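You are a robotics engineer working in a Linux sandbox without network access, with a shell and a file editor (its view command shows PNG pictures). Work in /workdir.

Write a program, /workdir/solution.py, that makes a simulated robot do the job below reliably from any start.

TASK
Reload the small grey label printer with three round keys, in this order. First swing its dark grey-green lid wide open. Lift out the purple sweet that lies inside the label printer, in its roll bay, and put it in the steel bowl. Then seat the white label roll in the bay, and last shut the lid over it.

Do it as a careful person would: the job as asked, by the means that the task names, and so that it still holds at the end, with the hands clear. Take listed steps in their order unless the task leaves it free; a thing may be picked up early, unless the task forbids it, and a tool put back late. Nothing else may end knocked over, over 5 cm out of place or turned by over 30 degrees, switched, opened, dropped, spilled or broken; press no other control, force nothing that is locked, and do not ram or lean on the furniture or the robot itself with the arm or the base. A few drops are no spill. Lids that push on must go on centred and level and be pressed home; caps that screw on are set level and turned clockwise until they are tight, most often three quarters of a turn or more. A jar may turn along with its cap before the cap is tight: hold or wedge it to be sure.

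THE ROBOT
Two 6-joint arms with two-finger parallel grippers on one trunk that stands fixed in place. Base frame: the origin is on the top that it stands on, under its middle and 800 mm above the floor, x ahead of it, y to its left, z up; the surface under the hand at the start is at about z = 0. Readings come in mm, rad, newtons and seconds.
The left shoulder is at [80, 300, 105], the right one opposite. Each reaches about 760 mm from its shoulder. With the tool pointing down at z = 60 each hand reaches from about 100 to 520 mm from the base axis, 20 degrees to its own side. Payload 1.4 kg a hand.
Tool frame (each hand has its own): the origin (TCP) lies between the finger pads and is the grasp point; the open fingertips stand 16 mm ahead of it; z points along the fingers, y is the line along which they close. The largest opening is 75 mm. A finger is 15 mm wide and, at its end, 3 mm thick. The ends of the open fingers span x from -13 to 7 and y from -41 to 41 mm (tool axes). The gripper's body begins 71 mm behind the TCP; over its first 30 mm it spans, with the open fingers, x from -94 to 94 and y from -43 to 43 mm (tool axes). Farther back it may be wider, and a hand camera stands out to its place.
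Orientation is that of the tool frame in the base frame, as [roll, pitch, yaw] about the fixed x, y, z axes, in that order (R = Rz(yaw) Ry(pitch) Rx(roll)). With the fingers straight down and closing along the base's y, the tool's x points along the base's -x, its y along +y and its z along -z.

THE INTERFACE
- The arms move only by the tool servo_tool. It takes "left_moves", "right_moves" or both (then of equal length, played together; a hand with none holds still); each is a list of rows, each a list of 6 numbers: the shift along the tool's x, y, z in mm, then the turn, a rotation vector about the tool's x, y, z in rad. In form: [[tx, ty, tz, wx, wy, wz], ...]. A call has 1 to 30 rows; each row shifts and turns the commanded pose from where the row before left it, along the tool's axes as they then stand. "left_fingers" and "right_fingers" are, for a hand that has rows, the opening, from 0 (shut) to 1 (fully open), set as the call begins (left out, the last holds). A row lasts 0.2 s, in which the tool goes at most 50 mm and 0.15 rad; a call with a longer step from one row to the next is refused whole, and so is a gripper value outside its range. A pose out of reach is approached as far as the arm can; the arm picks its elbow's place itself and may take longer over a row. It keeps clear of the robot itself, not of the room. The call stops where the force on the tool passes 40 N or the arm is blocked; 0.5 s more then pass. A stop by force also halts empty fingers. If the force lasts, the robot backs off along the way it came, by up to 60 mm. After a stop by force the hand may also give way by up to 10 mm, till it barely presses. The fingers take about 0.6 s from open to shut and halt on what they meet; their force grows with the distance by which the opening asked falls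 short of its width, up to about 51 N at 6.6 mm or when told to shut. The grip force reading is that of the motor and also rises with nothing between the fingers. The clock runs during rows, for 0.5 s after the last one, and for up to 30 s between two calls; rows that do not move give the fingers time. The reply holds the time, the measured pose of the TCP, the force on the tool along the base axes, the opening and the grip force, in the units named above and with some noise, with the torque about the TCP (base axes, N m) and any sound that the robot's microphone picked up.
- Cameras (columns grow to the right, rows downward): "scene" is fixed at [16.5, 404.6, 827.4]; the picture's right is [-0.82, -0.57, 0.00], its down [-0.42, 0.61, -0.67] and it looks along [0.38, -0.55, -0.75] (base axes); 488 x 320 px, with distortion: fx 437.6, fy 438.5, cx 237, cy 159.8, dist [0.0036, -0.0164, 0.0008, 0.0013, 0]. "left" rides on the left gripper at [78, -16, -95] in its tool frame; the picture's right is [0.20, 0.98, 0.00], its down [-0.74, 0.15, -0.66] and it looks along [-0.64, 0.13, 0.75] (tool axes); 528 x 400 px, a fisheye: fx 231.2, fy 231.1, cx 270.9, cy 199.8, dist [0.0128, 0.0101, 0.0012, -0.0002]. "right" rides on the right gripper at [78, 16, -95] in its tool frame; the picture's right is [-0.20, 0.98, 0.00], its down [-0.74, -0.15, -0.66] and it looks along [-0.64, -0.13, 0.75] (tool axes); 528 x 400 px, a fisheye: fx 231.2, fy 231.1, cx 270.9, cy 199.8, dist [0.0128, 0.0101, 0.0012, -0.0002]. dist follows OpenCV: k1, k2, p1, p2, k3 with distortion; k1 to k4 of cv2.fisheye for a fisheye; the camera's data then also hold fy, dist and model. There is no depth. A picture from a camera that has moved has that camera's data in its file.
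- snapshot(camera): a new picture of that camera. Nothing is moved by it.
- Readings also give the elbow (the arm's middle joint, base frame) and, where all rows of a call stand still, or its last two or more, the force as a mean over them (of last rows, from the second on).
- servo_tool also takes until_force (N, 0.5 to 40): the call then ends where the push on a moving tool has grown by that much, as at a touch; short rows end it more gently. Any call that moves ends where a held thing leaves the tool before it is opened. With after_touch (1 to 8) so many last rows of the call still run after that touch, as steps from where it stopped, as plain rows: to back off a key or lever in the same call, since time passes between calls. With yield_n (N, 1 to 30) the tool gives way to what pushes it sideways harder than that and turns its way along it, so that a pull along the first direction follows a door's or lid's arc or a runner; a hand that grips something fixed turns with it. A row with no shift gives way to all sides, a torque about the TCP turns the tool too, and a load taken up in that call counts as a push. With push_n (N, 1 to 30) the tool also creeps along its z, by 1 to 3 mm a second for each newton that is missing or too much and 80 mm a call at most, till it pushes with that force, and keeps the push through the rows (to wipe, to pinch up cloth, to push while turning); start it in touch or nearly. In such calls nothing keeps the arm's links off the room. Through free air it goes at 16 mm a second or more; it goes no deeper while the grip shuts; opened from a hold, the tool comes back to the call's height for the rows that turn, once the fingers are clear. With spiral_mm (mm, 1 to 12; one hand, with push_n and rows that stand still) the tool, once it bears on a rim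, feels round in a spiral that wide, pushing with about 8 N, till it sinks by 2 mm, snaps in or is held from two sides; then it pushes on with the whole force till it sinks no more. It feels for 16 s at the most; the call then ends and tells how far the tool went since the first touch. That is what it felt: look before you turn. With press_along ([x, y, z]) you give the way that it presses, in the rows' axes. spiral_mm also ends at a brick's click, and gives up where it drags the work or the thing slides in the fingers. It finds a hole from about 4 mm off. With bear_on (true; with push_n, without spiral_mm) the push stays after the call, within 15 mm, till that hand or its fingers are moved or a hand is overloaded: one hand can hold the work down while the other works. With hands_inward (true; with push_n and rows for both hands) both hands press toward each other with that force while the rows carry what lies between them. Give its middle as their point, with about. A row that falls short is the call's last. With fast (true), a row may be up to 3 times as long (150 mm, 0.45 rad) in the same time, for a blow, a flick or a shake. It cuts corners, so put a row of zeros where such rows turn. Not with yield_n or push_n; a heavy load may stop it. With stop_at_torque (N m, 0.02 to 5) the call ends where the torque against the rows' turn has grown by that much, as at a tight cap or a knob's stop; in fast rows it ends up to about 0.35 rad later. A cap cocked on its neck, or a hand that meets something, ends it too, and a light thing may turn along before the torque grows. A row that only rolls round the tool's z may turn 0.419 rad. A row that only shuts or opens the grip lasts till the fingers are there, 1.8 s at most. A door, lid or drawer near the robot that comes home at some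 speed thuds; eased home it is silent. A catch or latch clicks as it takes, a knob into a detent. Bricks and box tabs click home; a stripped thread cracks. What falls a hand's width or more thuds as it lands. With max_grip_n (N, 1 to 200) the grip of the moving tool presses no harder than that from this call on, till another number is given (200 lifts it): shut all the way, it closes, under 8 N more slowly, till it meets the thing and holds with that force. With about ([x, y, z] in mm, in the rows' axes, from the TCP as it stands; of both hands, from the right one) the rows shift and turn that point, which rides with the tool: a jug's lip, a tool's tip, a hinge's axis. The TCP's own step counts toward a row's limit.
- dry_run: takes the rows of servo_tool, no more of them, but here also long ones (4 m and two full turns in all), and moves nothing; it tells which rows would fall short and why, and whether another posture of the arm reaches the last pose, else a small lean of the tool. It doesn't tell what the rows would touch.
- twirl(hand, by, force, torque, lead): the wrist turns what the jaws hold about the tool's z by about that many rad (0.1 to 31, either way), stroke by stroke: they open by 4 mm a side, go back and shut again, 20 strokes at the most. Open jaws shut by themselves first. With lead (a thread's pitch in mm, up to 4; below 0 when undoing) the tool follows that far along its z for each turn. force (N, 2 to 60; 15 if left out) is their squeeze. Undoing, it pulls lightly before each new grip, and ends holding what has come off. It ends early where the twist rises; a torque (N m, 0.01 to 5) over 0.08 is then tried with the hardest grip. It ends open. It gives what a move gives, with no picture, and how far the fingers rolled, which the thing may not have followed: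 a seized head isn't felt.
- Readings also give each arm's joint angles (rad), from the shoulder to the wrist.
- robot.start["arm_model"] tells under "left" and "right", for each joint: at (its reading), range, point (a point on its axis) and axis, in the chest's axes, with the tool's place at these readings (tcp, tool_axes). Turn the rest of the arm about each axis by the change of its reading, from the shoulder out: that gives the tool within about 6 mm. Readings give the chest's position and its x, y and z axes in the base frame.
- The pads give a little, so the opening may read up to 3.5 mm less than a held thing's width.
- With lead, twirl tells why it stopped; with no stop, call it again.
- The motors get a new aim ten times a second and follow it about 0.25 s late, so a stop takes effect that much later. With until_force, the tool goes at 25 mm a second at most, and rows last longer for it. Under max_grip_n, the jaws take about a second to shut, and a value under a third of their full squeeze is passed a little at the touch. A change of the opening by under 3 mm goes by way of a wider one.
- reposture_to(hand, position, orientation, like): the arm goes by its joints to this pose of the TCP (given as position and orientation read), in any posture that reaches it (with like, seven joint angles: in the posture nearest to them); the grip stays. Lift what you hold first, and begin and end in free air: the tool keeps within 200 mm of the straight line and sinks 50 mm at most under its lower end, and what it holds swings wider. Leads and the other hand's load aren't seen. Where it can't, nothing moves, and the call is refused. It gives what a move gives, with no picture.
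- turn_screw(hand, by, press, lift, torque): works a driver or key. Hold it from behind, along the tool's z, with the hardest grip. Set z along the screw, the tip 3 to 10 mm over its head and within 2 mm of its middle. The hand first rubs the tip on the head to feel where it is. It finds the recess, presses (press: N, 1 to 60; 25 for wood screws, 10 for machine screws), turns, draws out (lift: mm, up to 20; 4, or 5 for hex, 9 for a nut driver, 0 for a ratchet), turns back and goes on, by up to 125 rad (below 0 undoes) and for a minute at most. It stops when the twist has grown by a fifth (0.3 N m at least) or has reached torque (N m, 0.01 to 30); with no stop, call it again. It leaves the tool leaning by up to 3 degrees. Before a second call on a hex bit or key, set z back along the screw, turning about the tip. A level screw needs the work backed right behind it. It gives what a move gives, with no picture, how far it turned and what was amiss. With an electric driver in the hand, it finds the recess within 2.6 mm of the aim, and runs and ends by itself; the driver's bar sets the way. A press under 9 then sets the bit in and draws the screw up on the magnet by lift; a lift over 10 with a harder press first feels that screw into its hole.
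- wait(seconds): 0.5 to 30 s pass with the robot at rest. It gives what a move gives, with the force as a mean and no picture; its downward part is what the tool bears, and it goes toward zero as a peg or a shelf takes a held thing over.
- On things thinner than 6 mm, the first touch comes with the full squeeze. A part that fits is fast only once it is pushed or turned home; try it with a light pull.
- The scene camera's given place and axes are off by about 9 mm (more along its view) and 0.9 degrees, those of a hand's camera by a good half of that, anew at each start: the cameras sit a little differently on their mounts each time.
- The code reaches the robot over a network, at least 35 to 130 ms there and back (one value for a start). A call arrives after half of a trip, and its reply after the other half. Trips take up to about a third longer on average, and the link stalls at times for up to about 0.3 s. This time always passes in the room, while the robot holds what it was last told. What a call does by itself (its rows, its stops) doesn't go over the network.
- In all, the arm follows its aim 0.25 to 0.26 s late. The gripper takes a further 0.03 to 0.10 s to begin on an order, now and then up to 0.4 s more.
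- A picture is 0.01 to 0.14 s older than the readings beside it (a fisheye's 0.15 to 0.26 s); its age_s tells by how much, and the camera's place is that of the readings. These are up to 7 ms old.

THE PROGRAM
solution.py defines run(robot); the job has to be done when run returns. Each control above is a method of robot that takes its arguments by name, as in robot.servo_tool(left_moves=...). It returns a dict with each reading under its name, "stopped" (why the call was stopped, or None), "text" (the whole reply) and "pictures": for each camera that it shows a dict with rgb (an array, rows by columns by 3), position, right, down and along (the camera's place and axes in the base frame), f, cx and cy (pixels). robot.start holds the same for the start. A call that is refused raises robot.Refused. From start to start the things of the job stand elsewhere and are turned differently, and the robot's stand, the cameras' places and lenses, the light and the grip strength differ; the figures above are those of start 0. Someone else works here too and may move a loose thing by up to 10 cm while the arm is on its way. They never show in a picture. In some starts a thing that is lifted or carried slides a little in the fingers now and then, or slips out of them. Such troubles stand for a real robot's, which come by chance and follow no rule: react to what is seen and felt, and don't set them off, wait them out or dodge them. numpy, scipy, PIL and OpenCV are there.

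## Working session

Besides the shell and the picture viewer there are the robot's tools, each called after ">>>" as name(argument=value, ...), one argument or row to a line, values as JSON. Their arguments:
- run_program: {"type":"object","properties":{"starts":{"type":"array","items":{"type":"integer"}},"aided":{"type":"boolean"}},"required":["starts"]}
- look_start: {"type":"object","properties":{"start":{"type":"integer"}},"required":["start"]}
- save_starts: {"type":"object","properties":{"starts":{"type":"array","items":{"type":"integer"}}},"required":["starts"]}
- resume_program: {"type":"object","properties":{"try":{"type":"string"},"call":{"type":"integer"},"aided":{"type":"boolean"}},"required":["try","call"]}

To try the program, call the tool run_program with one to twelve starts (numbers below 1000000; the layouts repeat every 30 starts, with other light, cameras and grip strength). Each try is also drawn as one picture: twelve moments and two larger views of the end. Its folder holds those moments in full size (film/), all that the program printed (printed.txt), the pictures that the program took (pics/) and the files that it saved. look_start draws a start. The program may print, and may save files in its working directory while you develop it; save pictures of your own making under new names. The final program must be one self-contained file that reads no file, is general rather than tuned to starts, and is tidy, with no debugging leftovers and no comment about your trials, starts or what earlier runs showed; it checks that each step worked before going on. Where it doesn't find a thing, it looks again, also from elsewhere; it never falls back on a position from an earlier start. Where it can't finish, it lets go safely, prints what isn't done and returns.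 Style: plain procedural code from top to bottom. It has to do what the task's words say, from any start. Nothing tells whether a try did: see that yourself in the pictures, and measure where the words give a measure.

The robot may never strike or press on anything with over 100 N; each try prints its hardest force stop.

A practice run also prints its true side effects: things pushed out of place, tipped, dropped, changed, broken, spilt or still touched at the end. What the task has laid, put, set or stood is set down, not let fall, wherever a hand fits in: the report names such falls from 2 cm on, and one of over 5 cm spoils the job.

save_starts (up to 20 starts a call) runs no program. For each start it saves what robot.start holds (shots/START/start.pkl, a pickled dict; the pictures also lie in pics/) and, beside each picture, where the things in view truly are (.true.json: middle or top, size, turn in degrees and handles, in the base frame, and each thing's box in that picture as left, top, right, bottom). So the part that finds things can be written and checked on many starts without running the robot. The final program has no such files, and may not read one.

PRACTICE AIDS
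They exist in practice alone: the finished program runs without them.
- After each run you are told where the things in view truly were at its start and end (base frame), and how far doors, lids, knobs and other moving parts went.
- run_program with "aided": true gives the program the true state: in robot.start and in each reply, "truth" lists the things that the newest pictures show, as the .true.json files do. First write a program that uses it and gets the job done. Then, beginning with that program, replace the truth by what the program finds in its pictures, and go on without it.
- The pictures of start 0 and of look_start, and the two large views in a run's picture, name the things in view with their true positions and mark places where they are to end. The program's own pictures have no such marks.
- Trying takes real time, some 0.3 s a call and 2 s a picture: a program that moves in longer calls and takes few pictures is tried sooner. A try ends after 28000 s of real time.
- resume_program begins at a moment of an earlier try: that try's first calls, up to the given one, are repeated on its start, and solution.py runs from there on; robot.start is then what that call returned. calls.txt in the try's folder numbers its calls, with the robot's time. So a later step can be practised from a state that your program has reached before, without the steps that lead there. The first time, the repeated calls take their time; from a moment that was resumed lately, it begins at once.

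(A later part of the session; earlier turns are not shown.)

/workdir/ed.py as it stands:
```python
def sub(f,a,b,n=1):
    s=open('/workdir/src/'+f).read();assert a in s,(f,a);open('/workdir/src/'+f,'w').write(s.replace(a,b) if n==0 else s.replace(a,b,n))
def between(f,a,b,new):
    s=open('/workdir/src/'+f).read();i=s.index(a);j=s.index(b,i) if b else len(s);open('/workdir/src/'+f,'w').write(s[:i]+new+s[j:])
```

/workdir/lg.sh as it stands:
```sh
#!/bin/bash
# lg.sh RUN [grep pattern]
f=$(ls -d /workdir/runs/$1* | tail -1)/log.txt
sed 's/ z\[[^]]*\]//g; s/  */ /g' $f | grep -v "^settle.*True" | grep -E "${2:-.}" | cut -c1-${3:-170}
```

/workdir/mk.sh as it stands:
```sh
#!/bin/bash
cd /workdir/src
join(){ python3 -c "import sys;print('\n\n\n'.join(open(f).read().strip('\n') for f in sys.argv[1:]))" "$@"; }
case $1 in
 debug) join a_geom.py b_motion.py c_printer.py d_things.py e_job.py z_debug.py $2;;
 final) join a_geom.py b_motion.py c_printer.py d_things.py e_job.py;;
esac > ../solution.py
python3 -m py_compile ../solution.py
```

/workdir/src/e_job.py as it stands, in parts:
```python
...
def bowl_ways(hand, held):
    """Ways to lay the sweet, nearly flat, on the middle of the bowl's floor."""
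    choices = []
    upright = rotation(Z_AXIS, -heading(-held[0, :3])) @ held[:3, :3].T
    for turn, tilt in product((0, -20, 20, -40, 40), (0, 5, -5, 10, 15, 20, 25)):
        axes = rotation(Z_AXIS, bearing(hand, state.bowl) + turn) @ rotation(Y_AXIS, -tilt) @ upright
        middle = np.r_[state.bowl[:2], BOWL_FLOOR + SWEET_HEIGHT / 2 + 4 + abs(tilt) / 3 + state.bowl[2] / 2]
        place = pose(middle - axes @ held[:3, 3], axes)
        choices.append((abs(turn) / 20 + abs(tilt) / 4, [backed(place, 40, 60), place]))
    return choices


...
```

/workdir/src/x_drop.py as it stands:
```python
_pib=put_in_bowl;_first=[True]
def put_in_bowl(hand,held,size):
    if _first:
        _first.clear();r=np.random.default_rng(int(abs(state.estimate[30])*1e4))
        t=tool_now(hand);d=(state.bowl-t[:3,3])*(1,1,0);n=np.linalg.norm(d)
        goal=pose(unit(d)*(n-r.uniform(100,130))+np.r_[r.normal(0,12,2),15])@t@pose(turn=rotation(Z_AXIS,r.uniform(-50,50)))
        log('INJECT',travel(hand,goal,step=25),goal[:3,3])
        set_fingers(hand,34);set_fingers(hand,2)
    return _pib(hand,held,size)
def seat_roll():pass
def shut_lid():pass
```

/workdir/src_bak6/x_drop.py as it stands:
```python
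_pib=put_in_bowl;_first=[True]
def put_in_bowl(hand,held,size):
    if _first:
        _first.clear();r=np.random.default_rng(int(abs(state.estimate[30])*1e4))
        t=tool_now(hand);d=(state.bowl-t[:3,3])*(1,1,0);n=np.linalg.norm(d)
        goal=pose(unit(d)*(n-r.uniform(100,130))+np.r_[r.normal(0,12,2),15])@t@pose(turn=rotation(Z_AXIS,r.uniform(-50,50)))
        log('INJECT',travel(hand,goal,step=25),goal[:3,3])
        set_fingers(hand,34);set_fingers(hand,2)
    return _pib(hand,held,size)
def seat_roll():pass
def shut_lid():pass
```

>>> run_program(
  starts=[3016,130,3024,3022],
  aided=true,
)

```text
start 3016: the program ran to its end; ended at 222 s after 130 calls; force stops 0; side effects: none; picture: runs/037_start3016/film.png
truly, at the start (base frame, mm): lid of the label printer middle [306.0, -122.0, 92.0], turned to -0.0 degrees (shut 0.0, open 105.0); steel mixing bowl middle [529.0, 100.0, 40.0], turned -98.0 degrees; label roll middle [215.0, -354.0, 21.0], turned 28.0 degrees; roll bay of the label printer top [305.0, -121.0, 39.0], turned -130.0 degrees; purple tub lid middle [370.0, 330.0, 64.0], turned -90.0 degrees; tub with the purple lid middle [370.0, 330.0, 33.0], turned -90.0 degrees; label printer cord middle [363.0, -321.0, 9.0]; label printer plug middle [518.0, -348.0, 21.0], turned -129.0 degrees; green tub lid middle [230.0, 330.0, 64.0], turned -90.0 degrees; tub with the green lid middle [230.0, 330.0, 33.0], turned -90.0 degrees; sweet scoop middle [300.0, 465.0, 21.0], turned 2.0 degrees; label printer middle [267.0, -89.0, 44.0], turned -130.0 degrees; purple sweets key of the label printer middle [210.0, -91.0, 89.0], slid to -0.0 (shut 0.0, open 2.0); green sweets key of the label printer middle [234.0, -61.0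, 89.0], slid to -0.0 (shut 0.0, open 2.0); power key of the label printer middle [258.0, -32.0, 89.0], slid to -0.0 (shut 0.0, open 2.0); tongs middle [326.0, 590.0, 15.0], turned 0.0 degrees
truly, at the end (base frame, mm): lid of the label printer middle [363.0, -171.0, 147.0], turned to 101.2 degrees (shut 0.0, open 105.0); purple sweet middle [527.0, 106.0, 10.0], turned -113.0 degrees; steel mixing bowl middle [530.0, 100.0, 40.0], turned -97.0 degrees; label roll middle [215.0, -354.0, 21.0], turned 28.0 degrees; roll bay of the label printer top [304.0, -121.0, 39.0], turned -130.0 degrees; purple tub lid middle [370.0, 330.0, 64.0], turned -90.0 degrees; green tub lid middle [230.0, 330.0, 64.0], turned -90.0 degrees; tub with the purple lid middle [370.0, 330.0, 33.0], turned -90.0 degrees; label printer cord middle [362.0, -322.0, 9.0]; tub with the green lid middle [230.0, 330.0, 33.0], turned -90.0 degrees; purple sweets key of the label printer middle [210.0, -91.0, 89.0], slid to -0.0 (shut 0.0, open 2.0); label printer middle [267.0, -90.0, 44.0], turned -130.0 degrees; label printer plug middle [518.0, -348.0, 21.0], turned -129.0 degrees; green sweets key of the label printer middle [234.0, -62.0, 89.0], slid to -0.0 (shut 0.0, open 2.0); power key of the label printer middle [259.0, -33.0, 89.0], slid to -0.0 (shut 0.0, open 2.0); ink pad middle [606.0, 375.0, 438.0], turned -90.0 degrees
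truly, parts that move: lid of the label printer turns from 0 (shut) to 105 (open) degrees: -0 at the start, -0 to 101.6 on the way, 101.2 at the end; purple sweets key of the label printer slides from 0 (shut) to 2 (open) mm: -0 at the start, -0 to -0 on the way, -0 at the end; green sweets key of the label printer slides from 0 (shut) to 2 (open) mm: -0 at the start, -0 to -0 on the way, -0 at the end; power key of the label printer slides from 0 (shut) to 2 (open) mm: -0 at the start, -0 to -0 on the way, -0 at the end; shop scale tare button slides from 0 (shut) to 2 (open) mm: -0 at the start, -0 to -0 on the way, -0 at the end
Done: the sweet is in the bowl, the roll is seated and the lid is shut.

start 130: the program ran to its end; ended at 224 s after 124 calls; force stops 0; side effects: stray purple was dropped, not set down; purple sweet was let fall 11 cm into its place; picture: runs/037_start130/film.png
truly, at the start (base frame, mm): lid of the label printer middle [306.0, -22.0, 92.0], turned to -0.0 degrees (shut 0.0, open 105.0); steel mixing bowl middle [546.0, 269.0, 40.0], turned 177.0 degrees; label roll middle [241.0, -216.0, 21.0], turned -126.0 degrees; label printer cord middle [363.0, -221.0, 9.0]; purple tub lid middle [370.0, 430.0, 64.0], turned -90.0 degrees; label printer plug middle [518.0, -248.0, 21.0], turned -129.0 degrees; tub with the purple lid middle [370.0, 430.0, 33.0], turned -90.0 degrees; green tub lid middle [230.0, 430.0, 64.0], turned -90.0 degrees; shop scale middle [370.0, -530.0, 210.0], turned -90.0 degrees; tub with the green lid middle [230.0, 430.0, 33.0], turned -90.0 degrees; power key of the label printer middle [258.0, 68.0, 89.0], slid to -0.0 (shut 0.0, open 2.0); green sweets key of the label printer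 middle [234.0, 39.0, 89.0], slid to -0.0 (shut 0.0, open 2.0); sweet scoop middle [300.0, 565.0, 21.0], turned 2.0 degrees; label printer middle [267.0, 11.0, 44.0], turned -130.0 degrees; purple sweets key of the label printer middle [210.0, 9.0, 89.0], slid to -0.0 (shut 0.0, open 2.0); tub with the white lid middle [606.0, 320.0, 463.0], turned -90.0 degrees
truly, at the end (base frame, mm): lid of the label printer middle [364.0, -72.0, 147.0], turned to 102.7 degrees (shut 0.0, open 105.0); purple sweet middle [426.0, 181.0, 6.0], turned -5.0 degrees; steel mixing bowl middle [546.0, 269.0, 40.0], turned 177.0 degrees; label roll middle [241.0, -216.0, 21.0], turned -126.0 degrees; roll bay of the label printer top [304.0, -21.0, 39.0], turned -130.0 degrees; purple tub lid middle [370.0, 430.0, 64.0], turned -90.0 degrees; label printer cord middle [363.0, -221.0, 9.0]; green tub lid middle [230.0, 430.0, 64.0], turned -90.0 degrees; tub with the purple lid middle [370.0, 430.0, 33.0], turned -90.0 degrees; tub with the green lid middle [230.0, 430.0, 33.0], turned -90.0 degrees; power key of the label printer middle [259.0, 67.0, 89.0], slid to -0.0 (shut 0.0, open 2.0); label printer plug middle [518.0, -248.0, 21.0], turned -129.0 degrees; shop scale middle [370.0, -530.0, 210.0], turned -90.0 degrees; green sweets key of the label printer middle [234.0, 38.0, 89.0], slid to -0.0 (shut 0.0, open 2.0); purple sweets key of the label printer middle [210.0, 9.0, 89.0], slid to -0.0 (shut 0.0, open 2.0); label printer middle [267.0, 10.0, 44.0], turned -130.0 degrees
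truly, parts that move: lid of the label printer turns from 0 (shut) to 105 (open) degrees: -0 at the start, -0 to 102.7 on the way, 102.7 at the end; power key of the label printer slides from 0 (shut) to 2 (open) mm: -0 at the start, -0 to -0 on the way, -0 at the end; green sweets key of the label printer slides from 0 (shut) to 2 (open) mm: -0 at the start, -0 to -0 on the way, -0 at the end; purple sweets key of the label printer slides from 0 (shut) to 2 (open) mm: -0 at the start, -0 to -0 on the way, -0 at the end; shop scale tare button slides from 0 (shut) to 2 (open) mm: -0 at the start, -0 to -0 on the way, -0 at the end
Stopped: the bowl can't be reached. Not done: put the sweet in the bowl; seat the roll; shut the lid.

start 3024: the program ran to its end; ended at 171 s after 106 calls; force stops 0; side effects: none; picture: runs/037_start3024/film.png
truly, at the start (base frame, mm): lid of the label printer middle [306.0, -22.0, 92.0], turned to -0.0 degrees (shut 0.0, open 105.0); steel mixing bowl middle [516.0, 119.0, 40.0], turned -4.0 degrees; label roll middle [212.0, -194.0, 21.0], turned -105.0 degrees; label printer cord middle [363.0, -221.0, 9.0]; purple tub lid middle [370.0, 430.0, 64.0], turned -90.0 degrees; label printer plug middle [518.0, -248.0, 21.0], turned -129.0 degrees; tub with the purple lid middle [370.0, 430.0, 33.0], turned -90.0 degrees; green tub lid middle [230.0, 430.0, 64.0], turned -90.0 degrees; tub with the green lid middle [230.0, 430.0, 33.0], turned -90.0 degrees; shop scale middle [370.0, -530.0, 210.0], turned -90.0 degrees; green sweets key of the label printer middle [234.0, 39.0, 89.0], slid to -0.0 (shut 0.0, open 2.0); sweet scoop middle [300.0, 565.0, 21.0], turned 2.0 degrees; label printer middle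 [267.0, 11.0, 44.0], turned -130.0 degrees; purple sweets key of the label printer middle [210.0, 9.0, 89.0], slid to -0.0 (shut 0.0, open 2.0); tongs middle [326.0, 690.0, 15.0], turned 0.0 degrees; shop scale cord middle [647.0, -655.0, 30.0]
truly, at the end (base frame, mm): lid of the label printer middle [364.0, -71.0, 147.0], turned to 102.2 degrees (shut 0.0, open 105.0); purple sweet middle [516.0, 121.0, 10.0], turned -111.0 degrees; steel mixing bowl middle [516.0, 119.0, 40.0], turned -4.0 degrees; label roll middle [212.0, -194.0, 21.0], turned -105.0 degrees; roll bay of the label printer top [305.0, -21.0, 39.0], turned -130.0 degrees; label printer cord middle [363.0, -221.0, 9.0]; label printer plug middle [518.0, -248.0, 21.0], turned -129.0 degrees; shop scale middle [370.0, -530.0, 210.0], turned -90.0 degrees; purple sweets key of the label printer middle [210.0, 9.0, 89.0], slid to -0.0 (shut 0.0, open 2.0); label printer middle [267.0, 11.0, 44.0], turned -130.0 degrees; glass storage jar middle [606.0, 140.0, 512.0], turned -90.0 degrees
truly, parts that move: lid of the label printer turns from 0 (shut) to 105 (open) degrees: -0 at the start, -0 to 102.2 on the way, 102.2 at the end; green sweets key of the label printer slides from 0 (shut) to 2 (open) mm: -0 at the start, -0 to -0 on the way, -0 at the end; purple sweets key of the label printer slides from 0 (shut) to 2 (open) mm: -0 at the start, -0 to -0 on the way, -0 at the end; power key of the label printer slides from 0 (shut) to 2 (open) mm: -0 at the start, -0 to -0 on the way, -0 at the end; shop scale tare button slides from 0 (shut) to 2 (open) mm: -0 at the start, -0 to -0 on the way, -0 at the end
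Done: the sweet is in the bowl, the roll is seated and the lid is shut.

start 3022: the program ran to its end; ended at 136 s after 86 calls; force stops 0; side effects: stray purple was dropped, not set down; purple sweet was let fall 10 cm into its place; picture: runs/037_start3022/film.png
truly, at the start (base frame, mm): lid of the label printer middle [306.0, -22.0, 92.0], turned to -0.0 degrees (shut 0.0, open 105.0); steel mixing bowl middle [546.0, 231.0, 40.0], turned 155.0 degrees; label roll middle [65.0, -133.0, 21.0], turned -89.0 degrees; label printer cord middle [363.0, -221.0, 9.0]; purple tub lid middle [370.0, 430.0, 64.0], turned -90.0 degrees; label printer plug middle [518.0, -248.0, 21.0], turned -129.0 degrees; tub with the purple lid middle [370.0, 430.0, 33.0], turned -90.0 degrees; green tub lid middle [230.0, 430.0, 64.0], turned -90.0 degrees; tub with the green lid middle [230.0, 430.0, 33.0], turned -90.0 degrees; shop scale middle [370.0, -530.0, 210.0], turned -90.0 degrees; power key of the label printer middle [258.0, 68.0, 89.0], slid to -0.0 (shut 0.0, open 2.0); green sweets key of the label printer middle [234.0, 39.0, 89.0], slid to -0.0 (shut 0.0, open 2.0); sweet scoop middle [300.0, 565.0, 21.0], turned 2.0 degrees; label printer middle [267.0, 11.0, 44.0], turned -130.0 degrees; purple sweets key of the label printer middle [210.0, 9.0, 89.0], slid to -0.0 (shut 0.0, open 2.0); tongs middle [326.0, 690.0, 15.0], turned 0.0 degrees
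truly, at the end (base frame, mm): lid of the label printer middle [365.0, -71.0, 147.0], turned to 102.9 degrees (shut 0.0, open 105.0); purple sweet middle [570.0, 243.0, 10.0], turned -153.0 degrees; steel mixing bowl middle [546.0, 231.0, 40.0], turned 155.0 degrees; roll bay of the label printer top [305.0, -21.0, 39.0], turned -130.0 degrees; purple tub lid middle [370.0, 430.0, 64.0], turned -90.0 degrees; label printer cord middle [363.0, -221.0, 9.0]; green tub lid middle [230.0, 430.0, 64.0], turned -90.0 degrees; tub with the purple lid middle [370.0, 430.0, 33.0], turned -90.0 degrees; tub with the green lid middle [230.0, 430.0, 33.0], turned -90.0 degrees; label printer plug middle [518.0, -248.0, 21.0], turned -129.0 degrees; shop scale middle [370.0, -530.0, 210.0], turned -90.0 degrees; label printer middle [267.0, 11.0, 44.0], turned -130.0 degrees; sweet scoop middle [300.0, 565.0, 21.0], turned 2.0 degrees; glass storage jar middle [606.0, 140.0, 512.0], turned -90.0 degrees; tongs middle [326.0, 690.0, 15.0], turned 0.0 degrees
truly, parts that move: lid of the label printer turns from 0 (shut) to 105 (open) degrees: -0 at the start, -0 to 102.9 on the way, 102.9 at the end; power key of the label printer slides from 0 (shut) to 2 (open) mm: -0 at the start, -0 to -0 on the way, -0 at the end; green sweets key of the label printer slides from 0 (shut) to 2 (open) mm: -0 at the start, -0 to -0 on the way, -0 at the end; purple sweets key of the label printer slides from 0 (shut) to 2 (open) mm: -0 at the start, -0 to -0 on the way, -0 at the end; shop scale tare button slides from 0 (shut) to 2 (open) mm: -0 at the start, -0 to -0 on the way, -0 at the end
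The sweet slipped from the fingers and fell into the bowl; it wasn't set down.
Done: the sweet is in the bowl, the roll is seated and the lid is shut.
```

```bash
cd /workdir && ./lg.sh 037_start130 . 200 | sed -n '/INJECT/,$p' | head -70; echo; ./lg.sh 037_start3022 . 200 | sed -n '/INJECT/,$p' | head -30; grep -l leant runs/037*/log.txt; ./lg.sh 037_start130 find_bowl
```

```text
INJECT True [478.9 190.9 138.4]
set_fingers left 34 -> True t116.5 e[-1.4 0.7 -0.7 0.3 -0.1 0.2] F[-1. -1. 1.] w34.3/0 
set_fingers left 2 -> True t117.8 e[-0.7 0.5 -0.3 0.3 -0.1 0.2] F[-3. 0. -1.] w2.8/0 
travel left P[514.8 270.7 121.4] [2 P[527.3 269.6 23.5]] 25 -> True t120.5 e[-1.7 0.7 0.4 0.1 -0. -0.4] F[-3. 0. 0.] w2.8/0 
go_to_best -> [2 P[534.3 269.1 26.5]] 
set_fingers left 75 -> True t122.0 e[-1.5 -0.3 0.5 0.1 -0. -0.2] F[-1. -0. -1.] w75.0/0 
travel left P[417.4 276.7 188.1] -> True t124.6 e[-0.4 0.2 -0.5 -0. 0.1 -0.3] F[3. 0. 2.] w75.0/0 
 view 13 left ['locate_bowl', 'confirmed', 'sightings'] t 124.6 lid true 102.7
find_bowl -> middle=[537.9 271.2 4.9] s0.32 TRUE [546.9 266.9 40. ] 177.0 (2.8s)
travel left P[456. 254.5 154.5] -> True t129.8 e[-2.1 0.2 -1. -0.1 0.4 -0.5] F[-4. 1. -2.] w75.0/0 
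 view 14 left ['move_sweet', 'locate_bowl', 'confirmed'] t 129.8 lid true 102.7
find_bowl -> middle=[539.7 268.5 2.6] s0.39 TRUE [546.9 266.9 40. ] 177.0 (2.2s)
travel left P[274.2 2.9 158.1] -> True t134.9 e[ 1.9 0.6 0.1 -0.2 -0.2 0.2] F[-3. 4. -2.] w75.0/0 
 view 15 left ['move_sweet', 'locate_sweet', 'sightings'] t 134.9 lid true 102.7
find_sweet -> middle=[425.5 179.5 6. ] yaw=88.8 TRUE [426.2 178.7 6. ] -1.0 
set_fingers left 54 -> True t136.3 e[ 1.1 1.2 -0. -0.1 -0.2 0.1] F[ 1. -1. 1.] w54.1/0 
travel left P[425.7 182. 88.3] [2 P[418.5 178.2 15.5]] 40 -> True t156.9 e[ 0.9 0.7 0.2 0.1 -0.6 0.4] F[-0. -1. 0.] w54.1/0 
go_to_best -> [2 P[425.1 175.9 18.5]] (11.3s)
 view 16 left ['move_sweet', 'carry_sweet', 'approach'] t 156.9 lid true 102.7
find_sweet -> middle=[426.7 181.7 6. ] yaw=89.4 TRUE [426.2 178.7 6. ] -1.0 
slide left [2 P[426.6 180.5 46.4]] -> True t158.5 e[-0.4 0.7 0.8 0.1 -0.2 -0.3] F[0. 1. 2.] w54.1/0 
slide left [1 P[426.6 180.5 46.4]] -> True t159.3 e[-0.6 0.1 -0.3 0.2 0. -0.3] F[-3. 3. -0.] w54.1/0 
slide left [1 P[426.3 178.1 18.5]] 8 -> True t160.8 e[ 1.6 0.4 1.8 0.1 -0.2 -0.3] F[1. 0. 1.] w54.1/0 
slide left [1 P[426.3 178.1 18.5]] -> True t161.6 e[-0.3 0.9 -0.7 0. 0. -0.1] F[-3. 2. 0.] w54.1/0 
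set_fingers left 0 18 -> True t165.4 e[-0.4 0.8 -0.7 0.1 0. 0.4] F[-1. -0. 1.] w23.5/15 
slide left [2 P[426.8 183.3 93.3]] 10 -> True t167.7 e[-0.4 0.3 -4.4 0.2 0.4 0.6] F[-1. 1. -2.] w23.5/15 
pick_up -> P[ 3.9 0. 11.6] 
go_to_best -> None 
travel left P[417.9 276.6 188.1] -> True t173.0 e[-0.2 -0.7 -1.3 0.2 0.3 -0.4] F[ 2. -1. 1.] w23.5/15 
 view 17 left ['locate_bowl', 'confirmed', 'sightings'] t 173.0 lid true 102.7
find_bowl -> middle=[551. 272.9 3.7] s0.35 TRUE [546.9 266.9 40. ] 177.0 (2.5s)
travel left P[469.2 255.8 153.3] -> True t177.8 e[-2.6 -0.2 -2.2 -0.1 0.5 -0.2] F[-2. 1. -1.] w23.5/15 
 view 18 left ['put_in_bowl', 'locate_bowl', 'confirmed'] t 177.8 lid true 102.7
find_bowl -> middle=[549.4 271. 3.5] s0.39 TRUE [546.9 266.9 40. ] 177.0 (1.7s)
go_to_best -> None 
travel left P[427.5 278.3 189. ] -> True t182.2 e[ 1.3 -0.8 0.3 0.2 -0.5 0.5] F[ 3. -1. 1.] w23.5/15 
 view 19 left ['locate_bowl', 'confirmed', 'sightings'] t 182.2 lid true 102.7
find_bowl -> middle=[538.6 271.3 5.3] s0.34 TRUE [546.9 266.9 40. ] 177.0 (2.2s)
travel left P[456.8 254.6 154.9] -> True t186.7 e[-1.2 -1.1 0.8 0.1 0.2 -0.5] F[-0. 0. 1.] w23.5/15 
 view 20 left ['put_in_bowl', 'locate_bowl', 'confirmed'] t 186.7 lid true 102.7
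find_bowl -> middle=[549.4 270.3 3.2] s0.37 TRUE [546.9 266.9 40. ] 177.0 (2.3s)
go_to_best -> None 
travel left P[427.5 277.8 188.7] -> True t191.7 e[ 1.6 0.1 -0.8 -0.1 -0.2 0.4] F[ 1. 0. -0.] w23.5/15 
 view 21 left ['locate_bowl', 'confirmed', 'sightings'] t 191.7 lid true 102.7
find_bowl -> middle=[539.5 270.8 4. ] s0.35 TRUE [546.9 266.9 40. ] 177.0 (2.4s)
travel left P[457.6 254.1 153.6] -> True t196.4 e[-1.4 -1.2 -0.9 -0. 0.1 -0.4] F[-3. 1. -2.] w23.5/15 
 view 22 left ['put_in_bowl', 'locate_bowl', 'confirmed'] t 196.4 lid true 102.7
find_bowl -> middle=[549.1 270.4 3.8] s0.37 TRUE [546.9 266.9 40. ] 177.0 (2.3s)
go_to_best -> None 
travel left P[427.2 277.8 189.3] -> True t201.1 e[ 1.3 0.1 -1.6 -0. 0. 0.3] F[ 3. -0. 1.] w23.5/16 
 view 23 left ['locate_bowl', 'confirmed', 'sightings'] t 201.1 lid true 102.7
find_bowl -> middle=[538.9 270.9 5.6] s0.33 TRUE [546.9 266.9 40. ] 177.0 (2.1s)
travel left P[457. 254.2 155.2] -> True t205.4 e[-3. -0.4 -0.6 0.1 0.2 -0.4] F[-1. 1. -0.] w23.5/15 
 view 24 left ['put_in_bowl', 'locate_bowl', 'confirmed'] t 205.4 lid true 102.7
find_bowl -> middle=[539. 267.6 3.5] s0.36 TRUE [546.9 266.9 40. ] 177.0 (2.0s)
travel left P[426.8 183.3 93.3] -> True t213.3 e[ 0.4 -1.1 1. 0.2 -0.1 0.1] F[ 0. -0. 0.] w23.5/14 
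slide left [2 P[426.3 178.1 18.5]] 8 -> True t216.2 e[-0.9 1.1 1.8 0.1 -0.1 -0.2] F[-0. 0. 2.] w23.5/15 
set_fingers left 35.5 -> True t217.4 e[-1.7 1. 1.1 0.3 0.1 -0.3] F[-2. 1. 0.] w35.8/0 
slide left [1 P[426.9 184.2 88.3]] -> True t219.0 e[-1.9 -0.7 -3. 0.3 -0.1 0.1] F[ 4. -2. 1.] w35.8/0 
travel left P[330. 285.2 200. ] -> True t223.3 e[-0.3 -1.3 -0.6 -0. -0. -0.5] F[-0. -1. -0.] w35.8/0 
travel right P[ 330. -284.8 200. ] -> True t224.4 e[ 1.9 1. 0.2 0.3 -0.1 -0.4] F[ 0. 0. -1.] w29.7/0 
[[ 0.2 0.9 -1.1 -3.6 -0.4 2.2 2. -0.1 -0.9 -0.2 0. -0. 0.5 1.2 2. ]
 [ 0.6 0.3 -0.1 -0.3 1.5 1.4 -6.4 6.8 7.4 0. 0.6 -0.3 -0.5 -1.2 0.5]]

INJECT True [482.4 166.1 138.5]
set_fingers left 34 -> True t111.5 e[ 1.3 2.1 -2.5 0.2 0.1 0.2] F[ 2. -0. 1.] w34.4/0 
set_fingers left 2 -> True t112.7 e[ 1.6 1.2 -2. 0.2 0.1 0.1] F[-4. 1. -0.] w2.6/0 
travel left P[525.3 234.2 120.8] [2 P[537.5 232.5 22.8]] 25 -> True t115.8 e[-0.5 -0.3 0. -0.2 -0. 0.6] F[-4. 0. -2.] w2.6/0 
go_to_best -> [2 P[544.4 231.5 25.8]] 
set_fingers left 75 -> True t117.6 e[-0.7 -0.8 0.3 -0.2 -0. 0.5] F[-1. -1. 0.] w75.2/0 
travel left P[427.9 247.9 187.6] -> True t120.1 e[ 1.6 0.7 -1.9 -0. 0.7 0.2] F[ 3. -1. 3.] w75.2/0 
 view 13 left ['locate_bowl', 'confirmed', 'sightings'] t 120.1 lid true 102.9
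find_bowl -> middle=[537.3 234.9 4. ] s0.35 TRUE [545.7 229. 40. ] 155.0 (2.6s)
travel left P[454.4 224.4 153.6] -> True t124.8 e[-0.4 1.3 1.9 -0. 0.3 -0.2] F[-2. 2. -1.] w75.2/0 
 view 14 left ['move_sweet', 'locate_bowl', 'confirmed'] t 124.8 lid true 102.9
find_bowl -> middle=[549.7 231.6 1.5] s0.34 TRUE [545.7 229. 40. ] 155.0 (2.4s)
travel left P[274.9 2.2 158.1] -> True t130.0 e[ 0.8 -0.9 0.2 -0.4 -0.3 0.2] F[-2. 2. -2.] w75.2/0 
 view 15 left ['move_sweet', 'locate_sweet', 'sightings'] t 130.0 lid true 102.9
find_sweet -> None TRUE [569.7 241. 10. ] -153.0 
travel left P[440.6 245.9 147.2] -> True t133.1 e[-2.6 -3.1 -1. 0. 0.5 0.3] F[ 1. -1. 1.] w75.2/0 
 view 16 left ['move_sweet', 'locate_sweet', 'sightings'] t 133.1 lid true 102.9
find_sweet -> middle=[569.7 244.8 10. ] yaw=109.0 TRUE [569.7 241. 10. ] -153.0 
travel left P[330.1 285. 200. ] -> True t135.0 e[-0.5 -0.2 0.2 -0. 0.1 -0.3] F[-0. -1. -1.] w75.2/0 
travel right P[ 330.1 -285. 200. ] -> True t136.1 e[-0. 1.4 -0.2 0.2 0. -0.2] F[0. 0. 1.] w29.9/0 
[[ 0. 0.3 -0.5 0.8 -0.3 -2. 6.7 4.2 -3.4 -0. 0. 0.1 0.3 0.5 1.5]
 [ 0.2 0.1 -0.5 1.9 -0.7 -1.3 -0.6 -1. -0.3 0.5 0.6 -0.1 -0.3 -0.5 0.9]]
find_bowl -> middle=[533. 267. 6.7] s0.35 TRUE [545.4 267.3 40. ] 177.0 (2.1s)
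find_bowl -> middle=[539.3 268.7 2.6] s0.37 TRUE [545.4 267.3 40. ] 177.0 (1.9s)
find_bowl -> middle=[537.9 271.2 4.9] s0.32 TRUE [546.9 266.9 40. ] 177.0 (2.8s)
find_bowl -> middle=[539.7 268.5 2.6] s0.39 TRUE [546.9 266.9 40. ] 177.0 (2.2s)
find_bowl -> middle=[551. 272.9 3.7] s0.35 TRUE [546.9 266.9 40. ] 177.0 (2.5s)
find_bowl -> middle=[549.4 271. 3.5] s0.39 TRUE [546.9 266.9 40. ] 177.0 (1.7s)
find_bowl -> middle=[538.6 271.3 5.3] s0.34 TRUE [546.9 266.9 40. ] 177.0 (2.2s)
find_bowl -> middle=[549.4 270.3 3.2] s0.37 TRUE [546.9 266.9 40. ] 177.0 (2.3s)
find_bowl -> middle=[539.5 270.8 4. ] s0.35 TRUE [546.9 266.9 40. ] 177.0 (2.4s)
find_bowl -> middle=[549.1 270.4 3.8] s0.37 TRUE [546.9 266.9 40. ] 177.0 (2.3s)
find_bowl -> middle=[538.9 270.9 5.6] s0.33 TRUE [546.9 266.9 40. ] 177.0 (2.1s)
find_bowl -> middle=[539. 267.6 3.5] s0.36 TRUE [546.9 266.9 40. ] 177.0 (2.0s)
```

```bash
cd /workdir && cat > e3.py <<'E'
from ed import *
sub('e_job.py','(0, 5, -5, 10, 15, 20, 25)):','range(-5, 46, 5)):')
E
python3 e3.py; ./mk.sh debug x_drop.py
```

```text
(no output)
```

>>> run_program(
  starts=[130,126,143,131],
  aided=true,
)

```text
start 130: the program ran to its end; ended at 186 s after 100 calls; force stops 0; side effects: none; picture: runs/038_start130/film.png
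truly, at the start (base frame, mm): lid of the label printer middle [306.0, -22.0, 92.0], turned to -0.0 degrees (shut 0.0, open 105.0); steel mixing bowl middle [546.0, 269.0, 40.0], turned 177.0 degrees; label roll middle [241.0, -216.0, 21.0], turned -126.0 degrees; label printer cord middle [363.0, -221.0, 9.0]; purple tub lid middle [370.0, 430.0, 64.0], turned -90.0 degrees; label printer plug middle [518.0, -248.0, 21.0], turned -129.0 degrees; tub with the purple lid middle [370.0, 430.0, 33.0], turned -90.0 degrees; green tub lid middle [230.0, 430.0, 64.0], turned -90.0 degrees; shop scale middle [370.0, -530.0, 210.0], turned -90.0 degrees; tub with the green lid middle [230.0, 430.0, 33.0], turned -90.0 degrees; power key of the label printer middle [258.0, 68.0, 89.0], slid to -0.0 (shut 0.0, open 2.0); green sweets key of the label printer middle [234.0, 39.0, 89.0], slid to -0.0 (shut 0.0, open 2.0); sweet scoop middle [300.0, 565.0, 21.0], turned 2.0 degrees; label printer middle [267.0, 11.0, 44.0], turned -130.0 degrees; purple sweets key of the label printer middle [210.0, 9.0, 89.0], slid to -0.0 (shut 0.0, open 2.0); tub with the white lid middle [606.0, 320.0, 463.0], turned -90.0 degrees
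truly, at the end (base frame, mm): lid of the label printer middle [364.0, -72.0, 147.0], turned to 102.4 degrees (shut 0.0, open 105.0); purple sweet middle [554.0, 270.0, 10.0], turned -94.0 degrees; steel mixing bowl middle [546.0, 269.0, 40.0], turned 177.0 degrees; label roll middle [241.0, -216.0, 21.0], turned -126.0 degrees; roll bay of the label printer top [305.0, -21.0, 39.0], turned -130.0 degrees; purple tub lid middle [370.0, 430.0, 64.0], turned -90.0 degrees; label printer cord middle [362.0, -222.0, 9.0]; green tub lid middle [230.0, 430.0, 64.0], turned -90.0 degrees; tub with the purple lid middle [370.0, 430.0, 33.0], turned -90.0 degrees; tub with the green lid middle [230.0, 430.0, 33.0], turned -90.0 degrees; power key of the label printer middle [259.0, 67.0, 89.0], slid to -0.0 (shut 0.0, open 2.0); label printer plug middle [518.0, -248.0, 21.0], turned -129.0 degrees; shop scale middle [370.0, -530.0, 210.0], turned -90.0 degrees; green sweets key of the label printer middle [234.0, 38.0, 89.0], slid to -0.0 (shut 0.0, open 2.0); purple sweets key of the label printer middle [210.0, 9.0, 89.0], slid to -0.0 (shut 0.0, open 2.0); label printer middle [268.0, 10.0, 44.0], turned -130.0 degrees
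truly, parts that move: lid of the label printer turns from 0 (shut) to 105 (open) degrees: -0 at the start, -0 to 102.4 on the way, 102.4 at the end; power key of the label printer slides from 0 (shut) to 2 (open) mm: -0 at the start, -0 to -0 on the way, -0 at the end; green sweets key of the label printer slides from 0 (shut) to 2 (open) mm: -0 at the start, -0 to -0 on the way, -0 at the end; purple sweets key of the label printer slides from 0 (shut) to 2 (open) mm: -0 at the start, -0 to -0 on the way, -0 at the end; shop scale tare button slides from 0 (shut) to 2 (open) mm: -0 at the start, -0 to -0 on the way, -0 at the end
Done: the sweet is in the bowl, the roll is seated and the lid is shut.

start 126: the program ran to its end; ended at 190 s after 107 calls; force stops 0; side effects: none; picture: runs/038_start126/film.png
truly, at the start (base frame, mm): lid of the label printer middle [306.0, 28.0, 92.0], turned to -0.0 degrees (shut 0.0, open 105.0); purple sweet middle [305.0, 29.0, 49.0], turned -90.0 degrees; steel mixing bowl middle [583.0, 284.0, 40.0], turned -69.0 degrees; label roll middle [227.0, -110.0, 21.0], turned 142.0 degrees; roll bay of the label printer top [305.0, 29.0, 39.0], turned -130.0 degrees; label printer cord middle [363.0, -171.0, 9.0]; label printer plug middle [518.0, -198.0, 21.0], turned -129.0 degrees; shop scale middle [370.0, -480.0, 210.0], turned -90.0 degrees; purple tub lid middle [370.0, 480.0, 64.0], turned -90.0 degrees; tub with the purple lid middle [370.0, 480.0, 33.0], turned -90.0 degrees; power key of the label printer middle [258.0, 118.0, 89.0], slid to -0.0 (shut 0.0, open 2.0); green tub lid middle [230.0, 480.0, 64.0], turned -90.0 degrees; tub with the green lid middle [230.0, 480.0, 33.0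], turned -90.0 degrees; green sweets key of the label printer middle [234.0, 89.0, 89.0], slid to -0.0 (shut 0.0, open 2.0); label printer middle [267.0, 61.0, 44.0], turned -130.0 degrees; purple sweets key of the label printer middle [210.0, 59.0, 89.0], slid to -0.0 (shut 0.0, open 2.0)
truly, at the end (base frame, mm): lid of the label printer middle [365.0, -22.0, 146.0], turned to 103.7 degrees (shut 0.0, open 105.0); purple sweet middle [587.0, 285.0, 10.0], turned 88.0 degrees; steel mixing bowl middle [583.0, 284.0, 40.0], turned -69.0 degrees; label roll middle [227.0, -110.0, 21.0], turned 142.0 degrees; roll bay of the label printer top [304.0, 29.0, 39.0], turned -130.0 degrees; label printer cord middle [363.0, -171.0, 9.0]; shop scale middle [370.0, -480.0, 210.0], turned -90.0 degrees; purple tub lid middle [370.0, 480.0, 64.0], turned -90.0 degrees; label printer plug middle [518.0, -198.0, 21.0], turned -129.0 degrees; label printer middle [267.0, 61.0, 44.0], turned -130.0 degrees; shop scale tare button middle [226.0, -540.0, 64.0], slid to -0.0 (shut 0.0, open 2.0); tub with the white lid middle [606.0, 370.0, 463.0], turned -90.0 degrees; white tub lid middle [606.0, 370.0, 494.0], turned -90.0 degrees; glass storage jar middle [606.0, 190.0, 512.0], turned -90.0 degrees
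truly, parts that move: lid of the label printer turns from 0 (shut) to 105 (open) degrees: -0 at the start, -0 to 103.7 on the way, 103.7 at the end; power key of the label printer slides from 0 (shut) to 2 (open) mm: -0 at the start, -0 to -0 on the way, -0 at the end; green sweets key of the label printer slides from 0 (shut) to 2 (open) mm: -0 at the start, -0 to -0 on the way, -0 at the end; purple sweets key of the label printer slides from 0 (shut) to 2 (open) mm: -0 at the start, -0 to -0 on the way, -0 at the end; shop scale tare button slides from 0 (shut) to 2 (open) mm: -0 at the start, -0 to -0 on the way, -0 at the end
Done: the sweet is in the bowl, the roll is seated and the lid is shut.

start 143: the program ran to its end; ended at 198 s after 110 calls; force stops 0; side effects: none; picture: runs/038_start143/film.png
truly, at the start (base frame, mm): lid of the label printer middle [306.0, -72.0, 92.0], turned to -0.0 degrees (shut 0.0, open 105.0); steel mixing bowl middle [561.0, 174.0, 40.0], turned -151.0 degrees; label roll middle [276.0, -299.0, 21.0], turned 142.0 degrees; roll bay of the label printer top [305.0, -71.0, 39.0], turned -130.0 degrees; purple tub lid middle [370.0, 380.0, 64.0], turned -90.0 degrees; label printer cord middle [370.0, -275.0, 9.0]; tub with the purple lid middle [370.0, 380.0, 33.0], turned -90.0 degrees; label printer plug middle [518.0, -298.0, 21.0], turned -129.0 degrees; green tub lid middle [230.0, 380.0, 64.0], turned -90.0 degrees; tub with the green lid middle [230.0, 380.0, 33.0], turned -90.0 degrees; sweet scoop middle [300.0, 515.0, 21.0], turned 2.0 degrees; shop scale middle [370.0, -580.0, 210.0], turned -90.0 degrees; label printer middle [267.0, -39.0, 44.0], turned -130.0 degrees; power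 key of the label printer middle [258.0, 18.0, 89.0], slid to -0.0 (shut 0.0, open 2.0); purple sweets key of the label printer middle [210.0, -41.0, 89.0], slid to -0.0 (shut 0.0, open 2.0); green sweets key of the label printer middle [234.0, -11.0, 89.0], slid to -0.0 (shut 0.0, open 2.0)
truly, at the end (base frame, mm): lid of the label printer middle [365.0, -121.0, 147.0], turned to 103.0 degrees (shut 0.0, open 105.0); purple sweet middle [572.0, 181.0, 10.0], turned -173.0 degrees; steel mixing bowl middle [563.0, 178.0, 40.0], turned -152.0 degrees; label roll middle [276.0, -299.0, 21.0], turned 142.0 degrees; roll bay of the label printer top [305.0, -71.0, 39.0], turned -130.0 degrees; purple tub lid middle [370.0, 380.0, 64.0], turned -90.0 degrees; green tub lid middle [230.0, 380.0, 64.0], turned -90.0 degrees; label printer cord middle [370.0, -275.0, 9.0]; tub with the purple lid middle [370.0, 380.0, 33.0], turned -90.0 degrees; tub with the green lid middle [230.0, 380.0, 33.0], turned -90.0 degrees; label printer plug middle [518.0, -298.0, 21.0], turned -129.0 degrees; purple sweets key of the label printer middle [210.0, -41.0, 89.0], slid to -0.0 (shut 0.0, open 2.0); label printer middle [267.0, -39.0, 44.0], turned -130.0 degrees; power key of the label printer middle [258.0, 18.0, 89.0], slid to -0.0 (shut 0.0, open 2.0); sweet scoop middle [300.0, 515.0, 21.0], turned 2.0 degrees; green sweets key of the label printer middle [234.0, -11.0, 89.0], slid to -0.0 (shut 0.0, open 2.0)
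truly, parts that move: lid of the label printer turns from 0 (shut) to 105 (open) degrees: -0 at the start, -0 to 103 on the way, 103 at the end; power key of the label printer slides from 0 (shut) to 2 (open) mm: -0 at the start, -0 to -0 on the way, -0 at the end; purple sweets key of the label printer slides from 0 (shut) to 2 (open) mm: -0 at the start, -0 to -0 on the way, -0 at the end; green sweets key of the label printer slides from 0 (shut) to 2 (open) mm: -0 at the start, -0 to -0 on the way, -0 at the end; shop scale tare button slides from 0 (shut) to 2 (open) mm: -0 at the start, -0 to -0 on the way, -0 at the end
Done: the sweet is in the bowl, the roll is seated and the lid is shut.

start 131: the program ran to its end; ended at 257 s after 173 calls; force stops 0; side effects: none; picture: runs/038_start131/film.png
truly, at the start (base frame, mm): lid of the label printer middle [306.0, -22.0, 92.0], turned to -0.0 degrees (shut 0.0, open 105.0); steel mixing bowl middle [578.0, 203.0, 40.0], turned -149.0 degrees; label roll middle [136.0, -190.0, 21.0], turned -64.0 degrees; label printer cord middle [363.0, -221.0, 9.0]; purple tub lid middle [370.0, 430.0, 64.0], turned -90.0 degrees; label printer plug middle [518.0, -248.0, 21.0], turned -129.0 degrees; tub with the purple lid middle [370.0, 430.0, 33.0], turned -90.0 degrees; green tub lid middle [230.0, 430.0, 64.0], turned -90.0 degrees; shop scale middle [370.0, -530.0, 210.0], turned -90.0 degrees; tub with the green lid middle [230.0, 430.0, 33.0], turned -90.0 degrees; power key of the label printer middle [258.0, 68.0, 89.0], slid to -0.0 (shut 0.0, open 2.0); green sweets key of the label printer middle [234.0, 39.0, 89.0], slid to -0.0 (shut 0.0, open 2.0); sweet scoop middle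 [300.0, 565.0, 21.0], turned 2.0 degrees; label printer middle [267.0, 11.0, 44.0], turned -130.0 degrees; purple sweets key of the label printer middle [210.0, 9.0, 89.0], slid to -0.0 (shut 0.0, open 2.0); tongs middle [326.0, 690.0, 15.0], turned 0.0 degrees
truly, at the end (base frame, mm): lid of the label printer middle [365.0, -71.0, 147.0], turned to 102.9 degrees (shut 0.0, open 105.0); purple sweet middle [599.0, 147.0, 10.0], turned -107.0 degrees; steel mixing bowl middle [607.0, 143.0, 40.0], turned -147.0 degrees; label roll middle [136.0, -190.0, 21.0], turned -64.0 degrees; roll bay of the label printer top [305.0, -21.0, 39.0], turned -130.0 degrees; purple tub lid middle [370.0, 430.0, 64.0], turned -90.0 degrees; label printer cord middle [363.0, -221.0, 9.0]; green tub lid middle [230.0, 430.0, 64.0], turned -90.0 degrees; tub with the purple lid middle [370.0, 430.0, 33.0], turned -90.0 degrees; tub with the green lid middle [230.0, 430.0, 33.0], turned -90.0 degrees; power key of the label printer middle [258.0, 68.0, 89.0], slid to -0.0 (shut 0.0, open 2.0); label printer plug middle [518.0, -248.0, 21.0], turned -129.0 degrees; shop scale middle [370.0, -530.0, 210.0], turned -90.0 degrees; green sweets key of the label printer middle [234.0, 39.0, 89.0], slid to -0.0 (shut 0.0, open 2.0); purple sweets key of the label printer middle [210.0, 9.0, 89.0], slid to -0.0 (shut 0.0, open 2.0); label printer middle [267.0, 11.0, 44.0], turned -130.0 degrees
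truly, parts that move: lid of the label printer turns from 0 (shut) to 105 (open) degrees: -0 at the start, -0 to 102.9 on the way, 102.9 at the end; power key of the label printer slides from 0 (shut) to 2 (open) mm: -0 at the start, -0 to -0 on the way, -0 at the end; green sweets key of the label printer slides from 0 (shut) to 2 (open) mm: -0 at the start, -0 to -0 on the way, -0 at the end; purple sweets key of the label printer slides from 0 (shut) to 2 (open) mm: -0 at the start, -0 to -0 on the way, -0 at the end; shop scale tare button slides from 0 (shut) to 2 (open) mm: -0 at the start, -0 to -0 on the way, -0 at the end
Stopped: the sweet wasn't found. Not done: put the sweet in the bowl; seat the roll; shut the lid.
```

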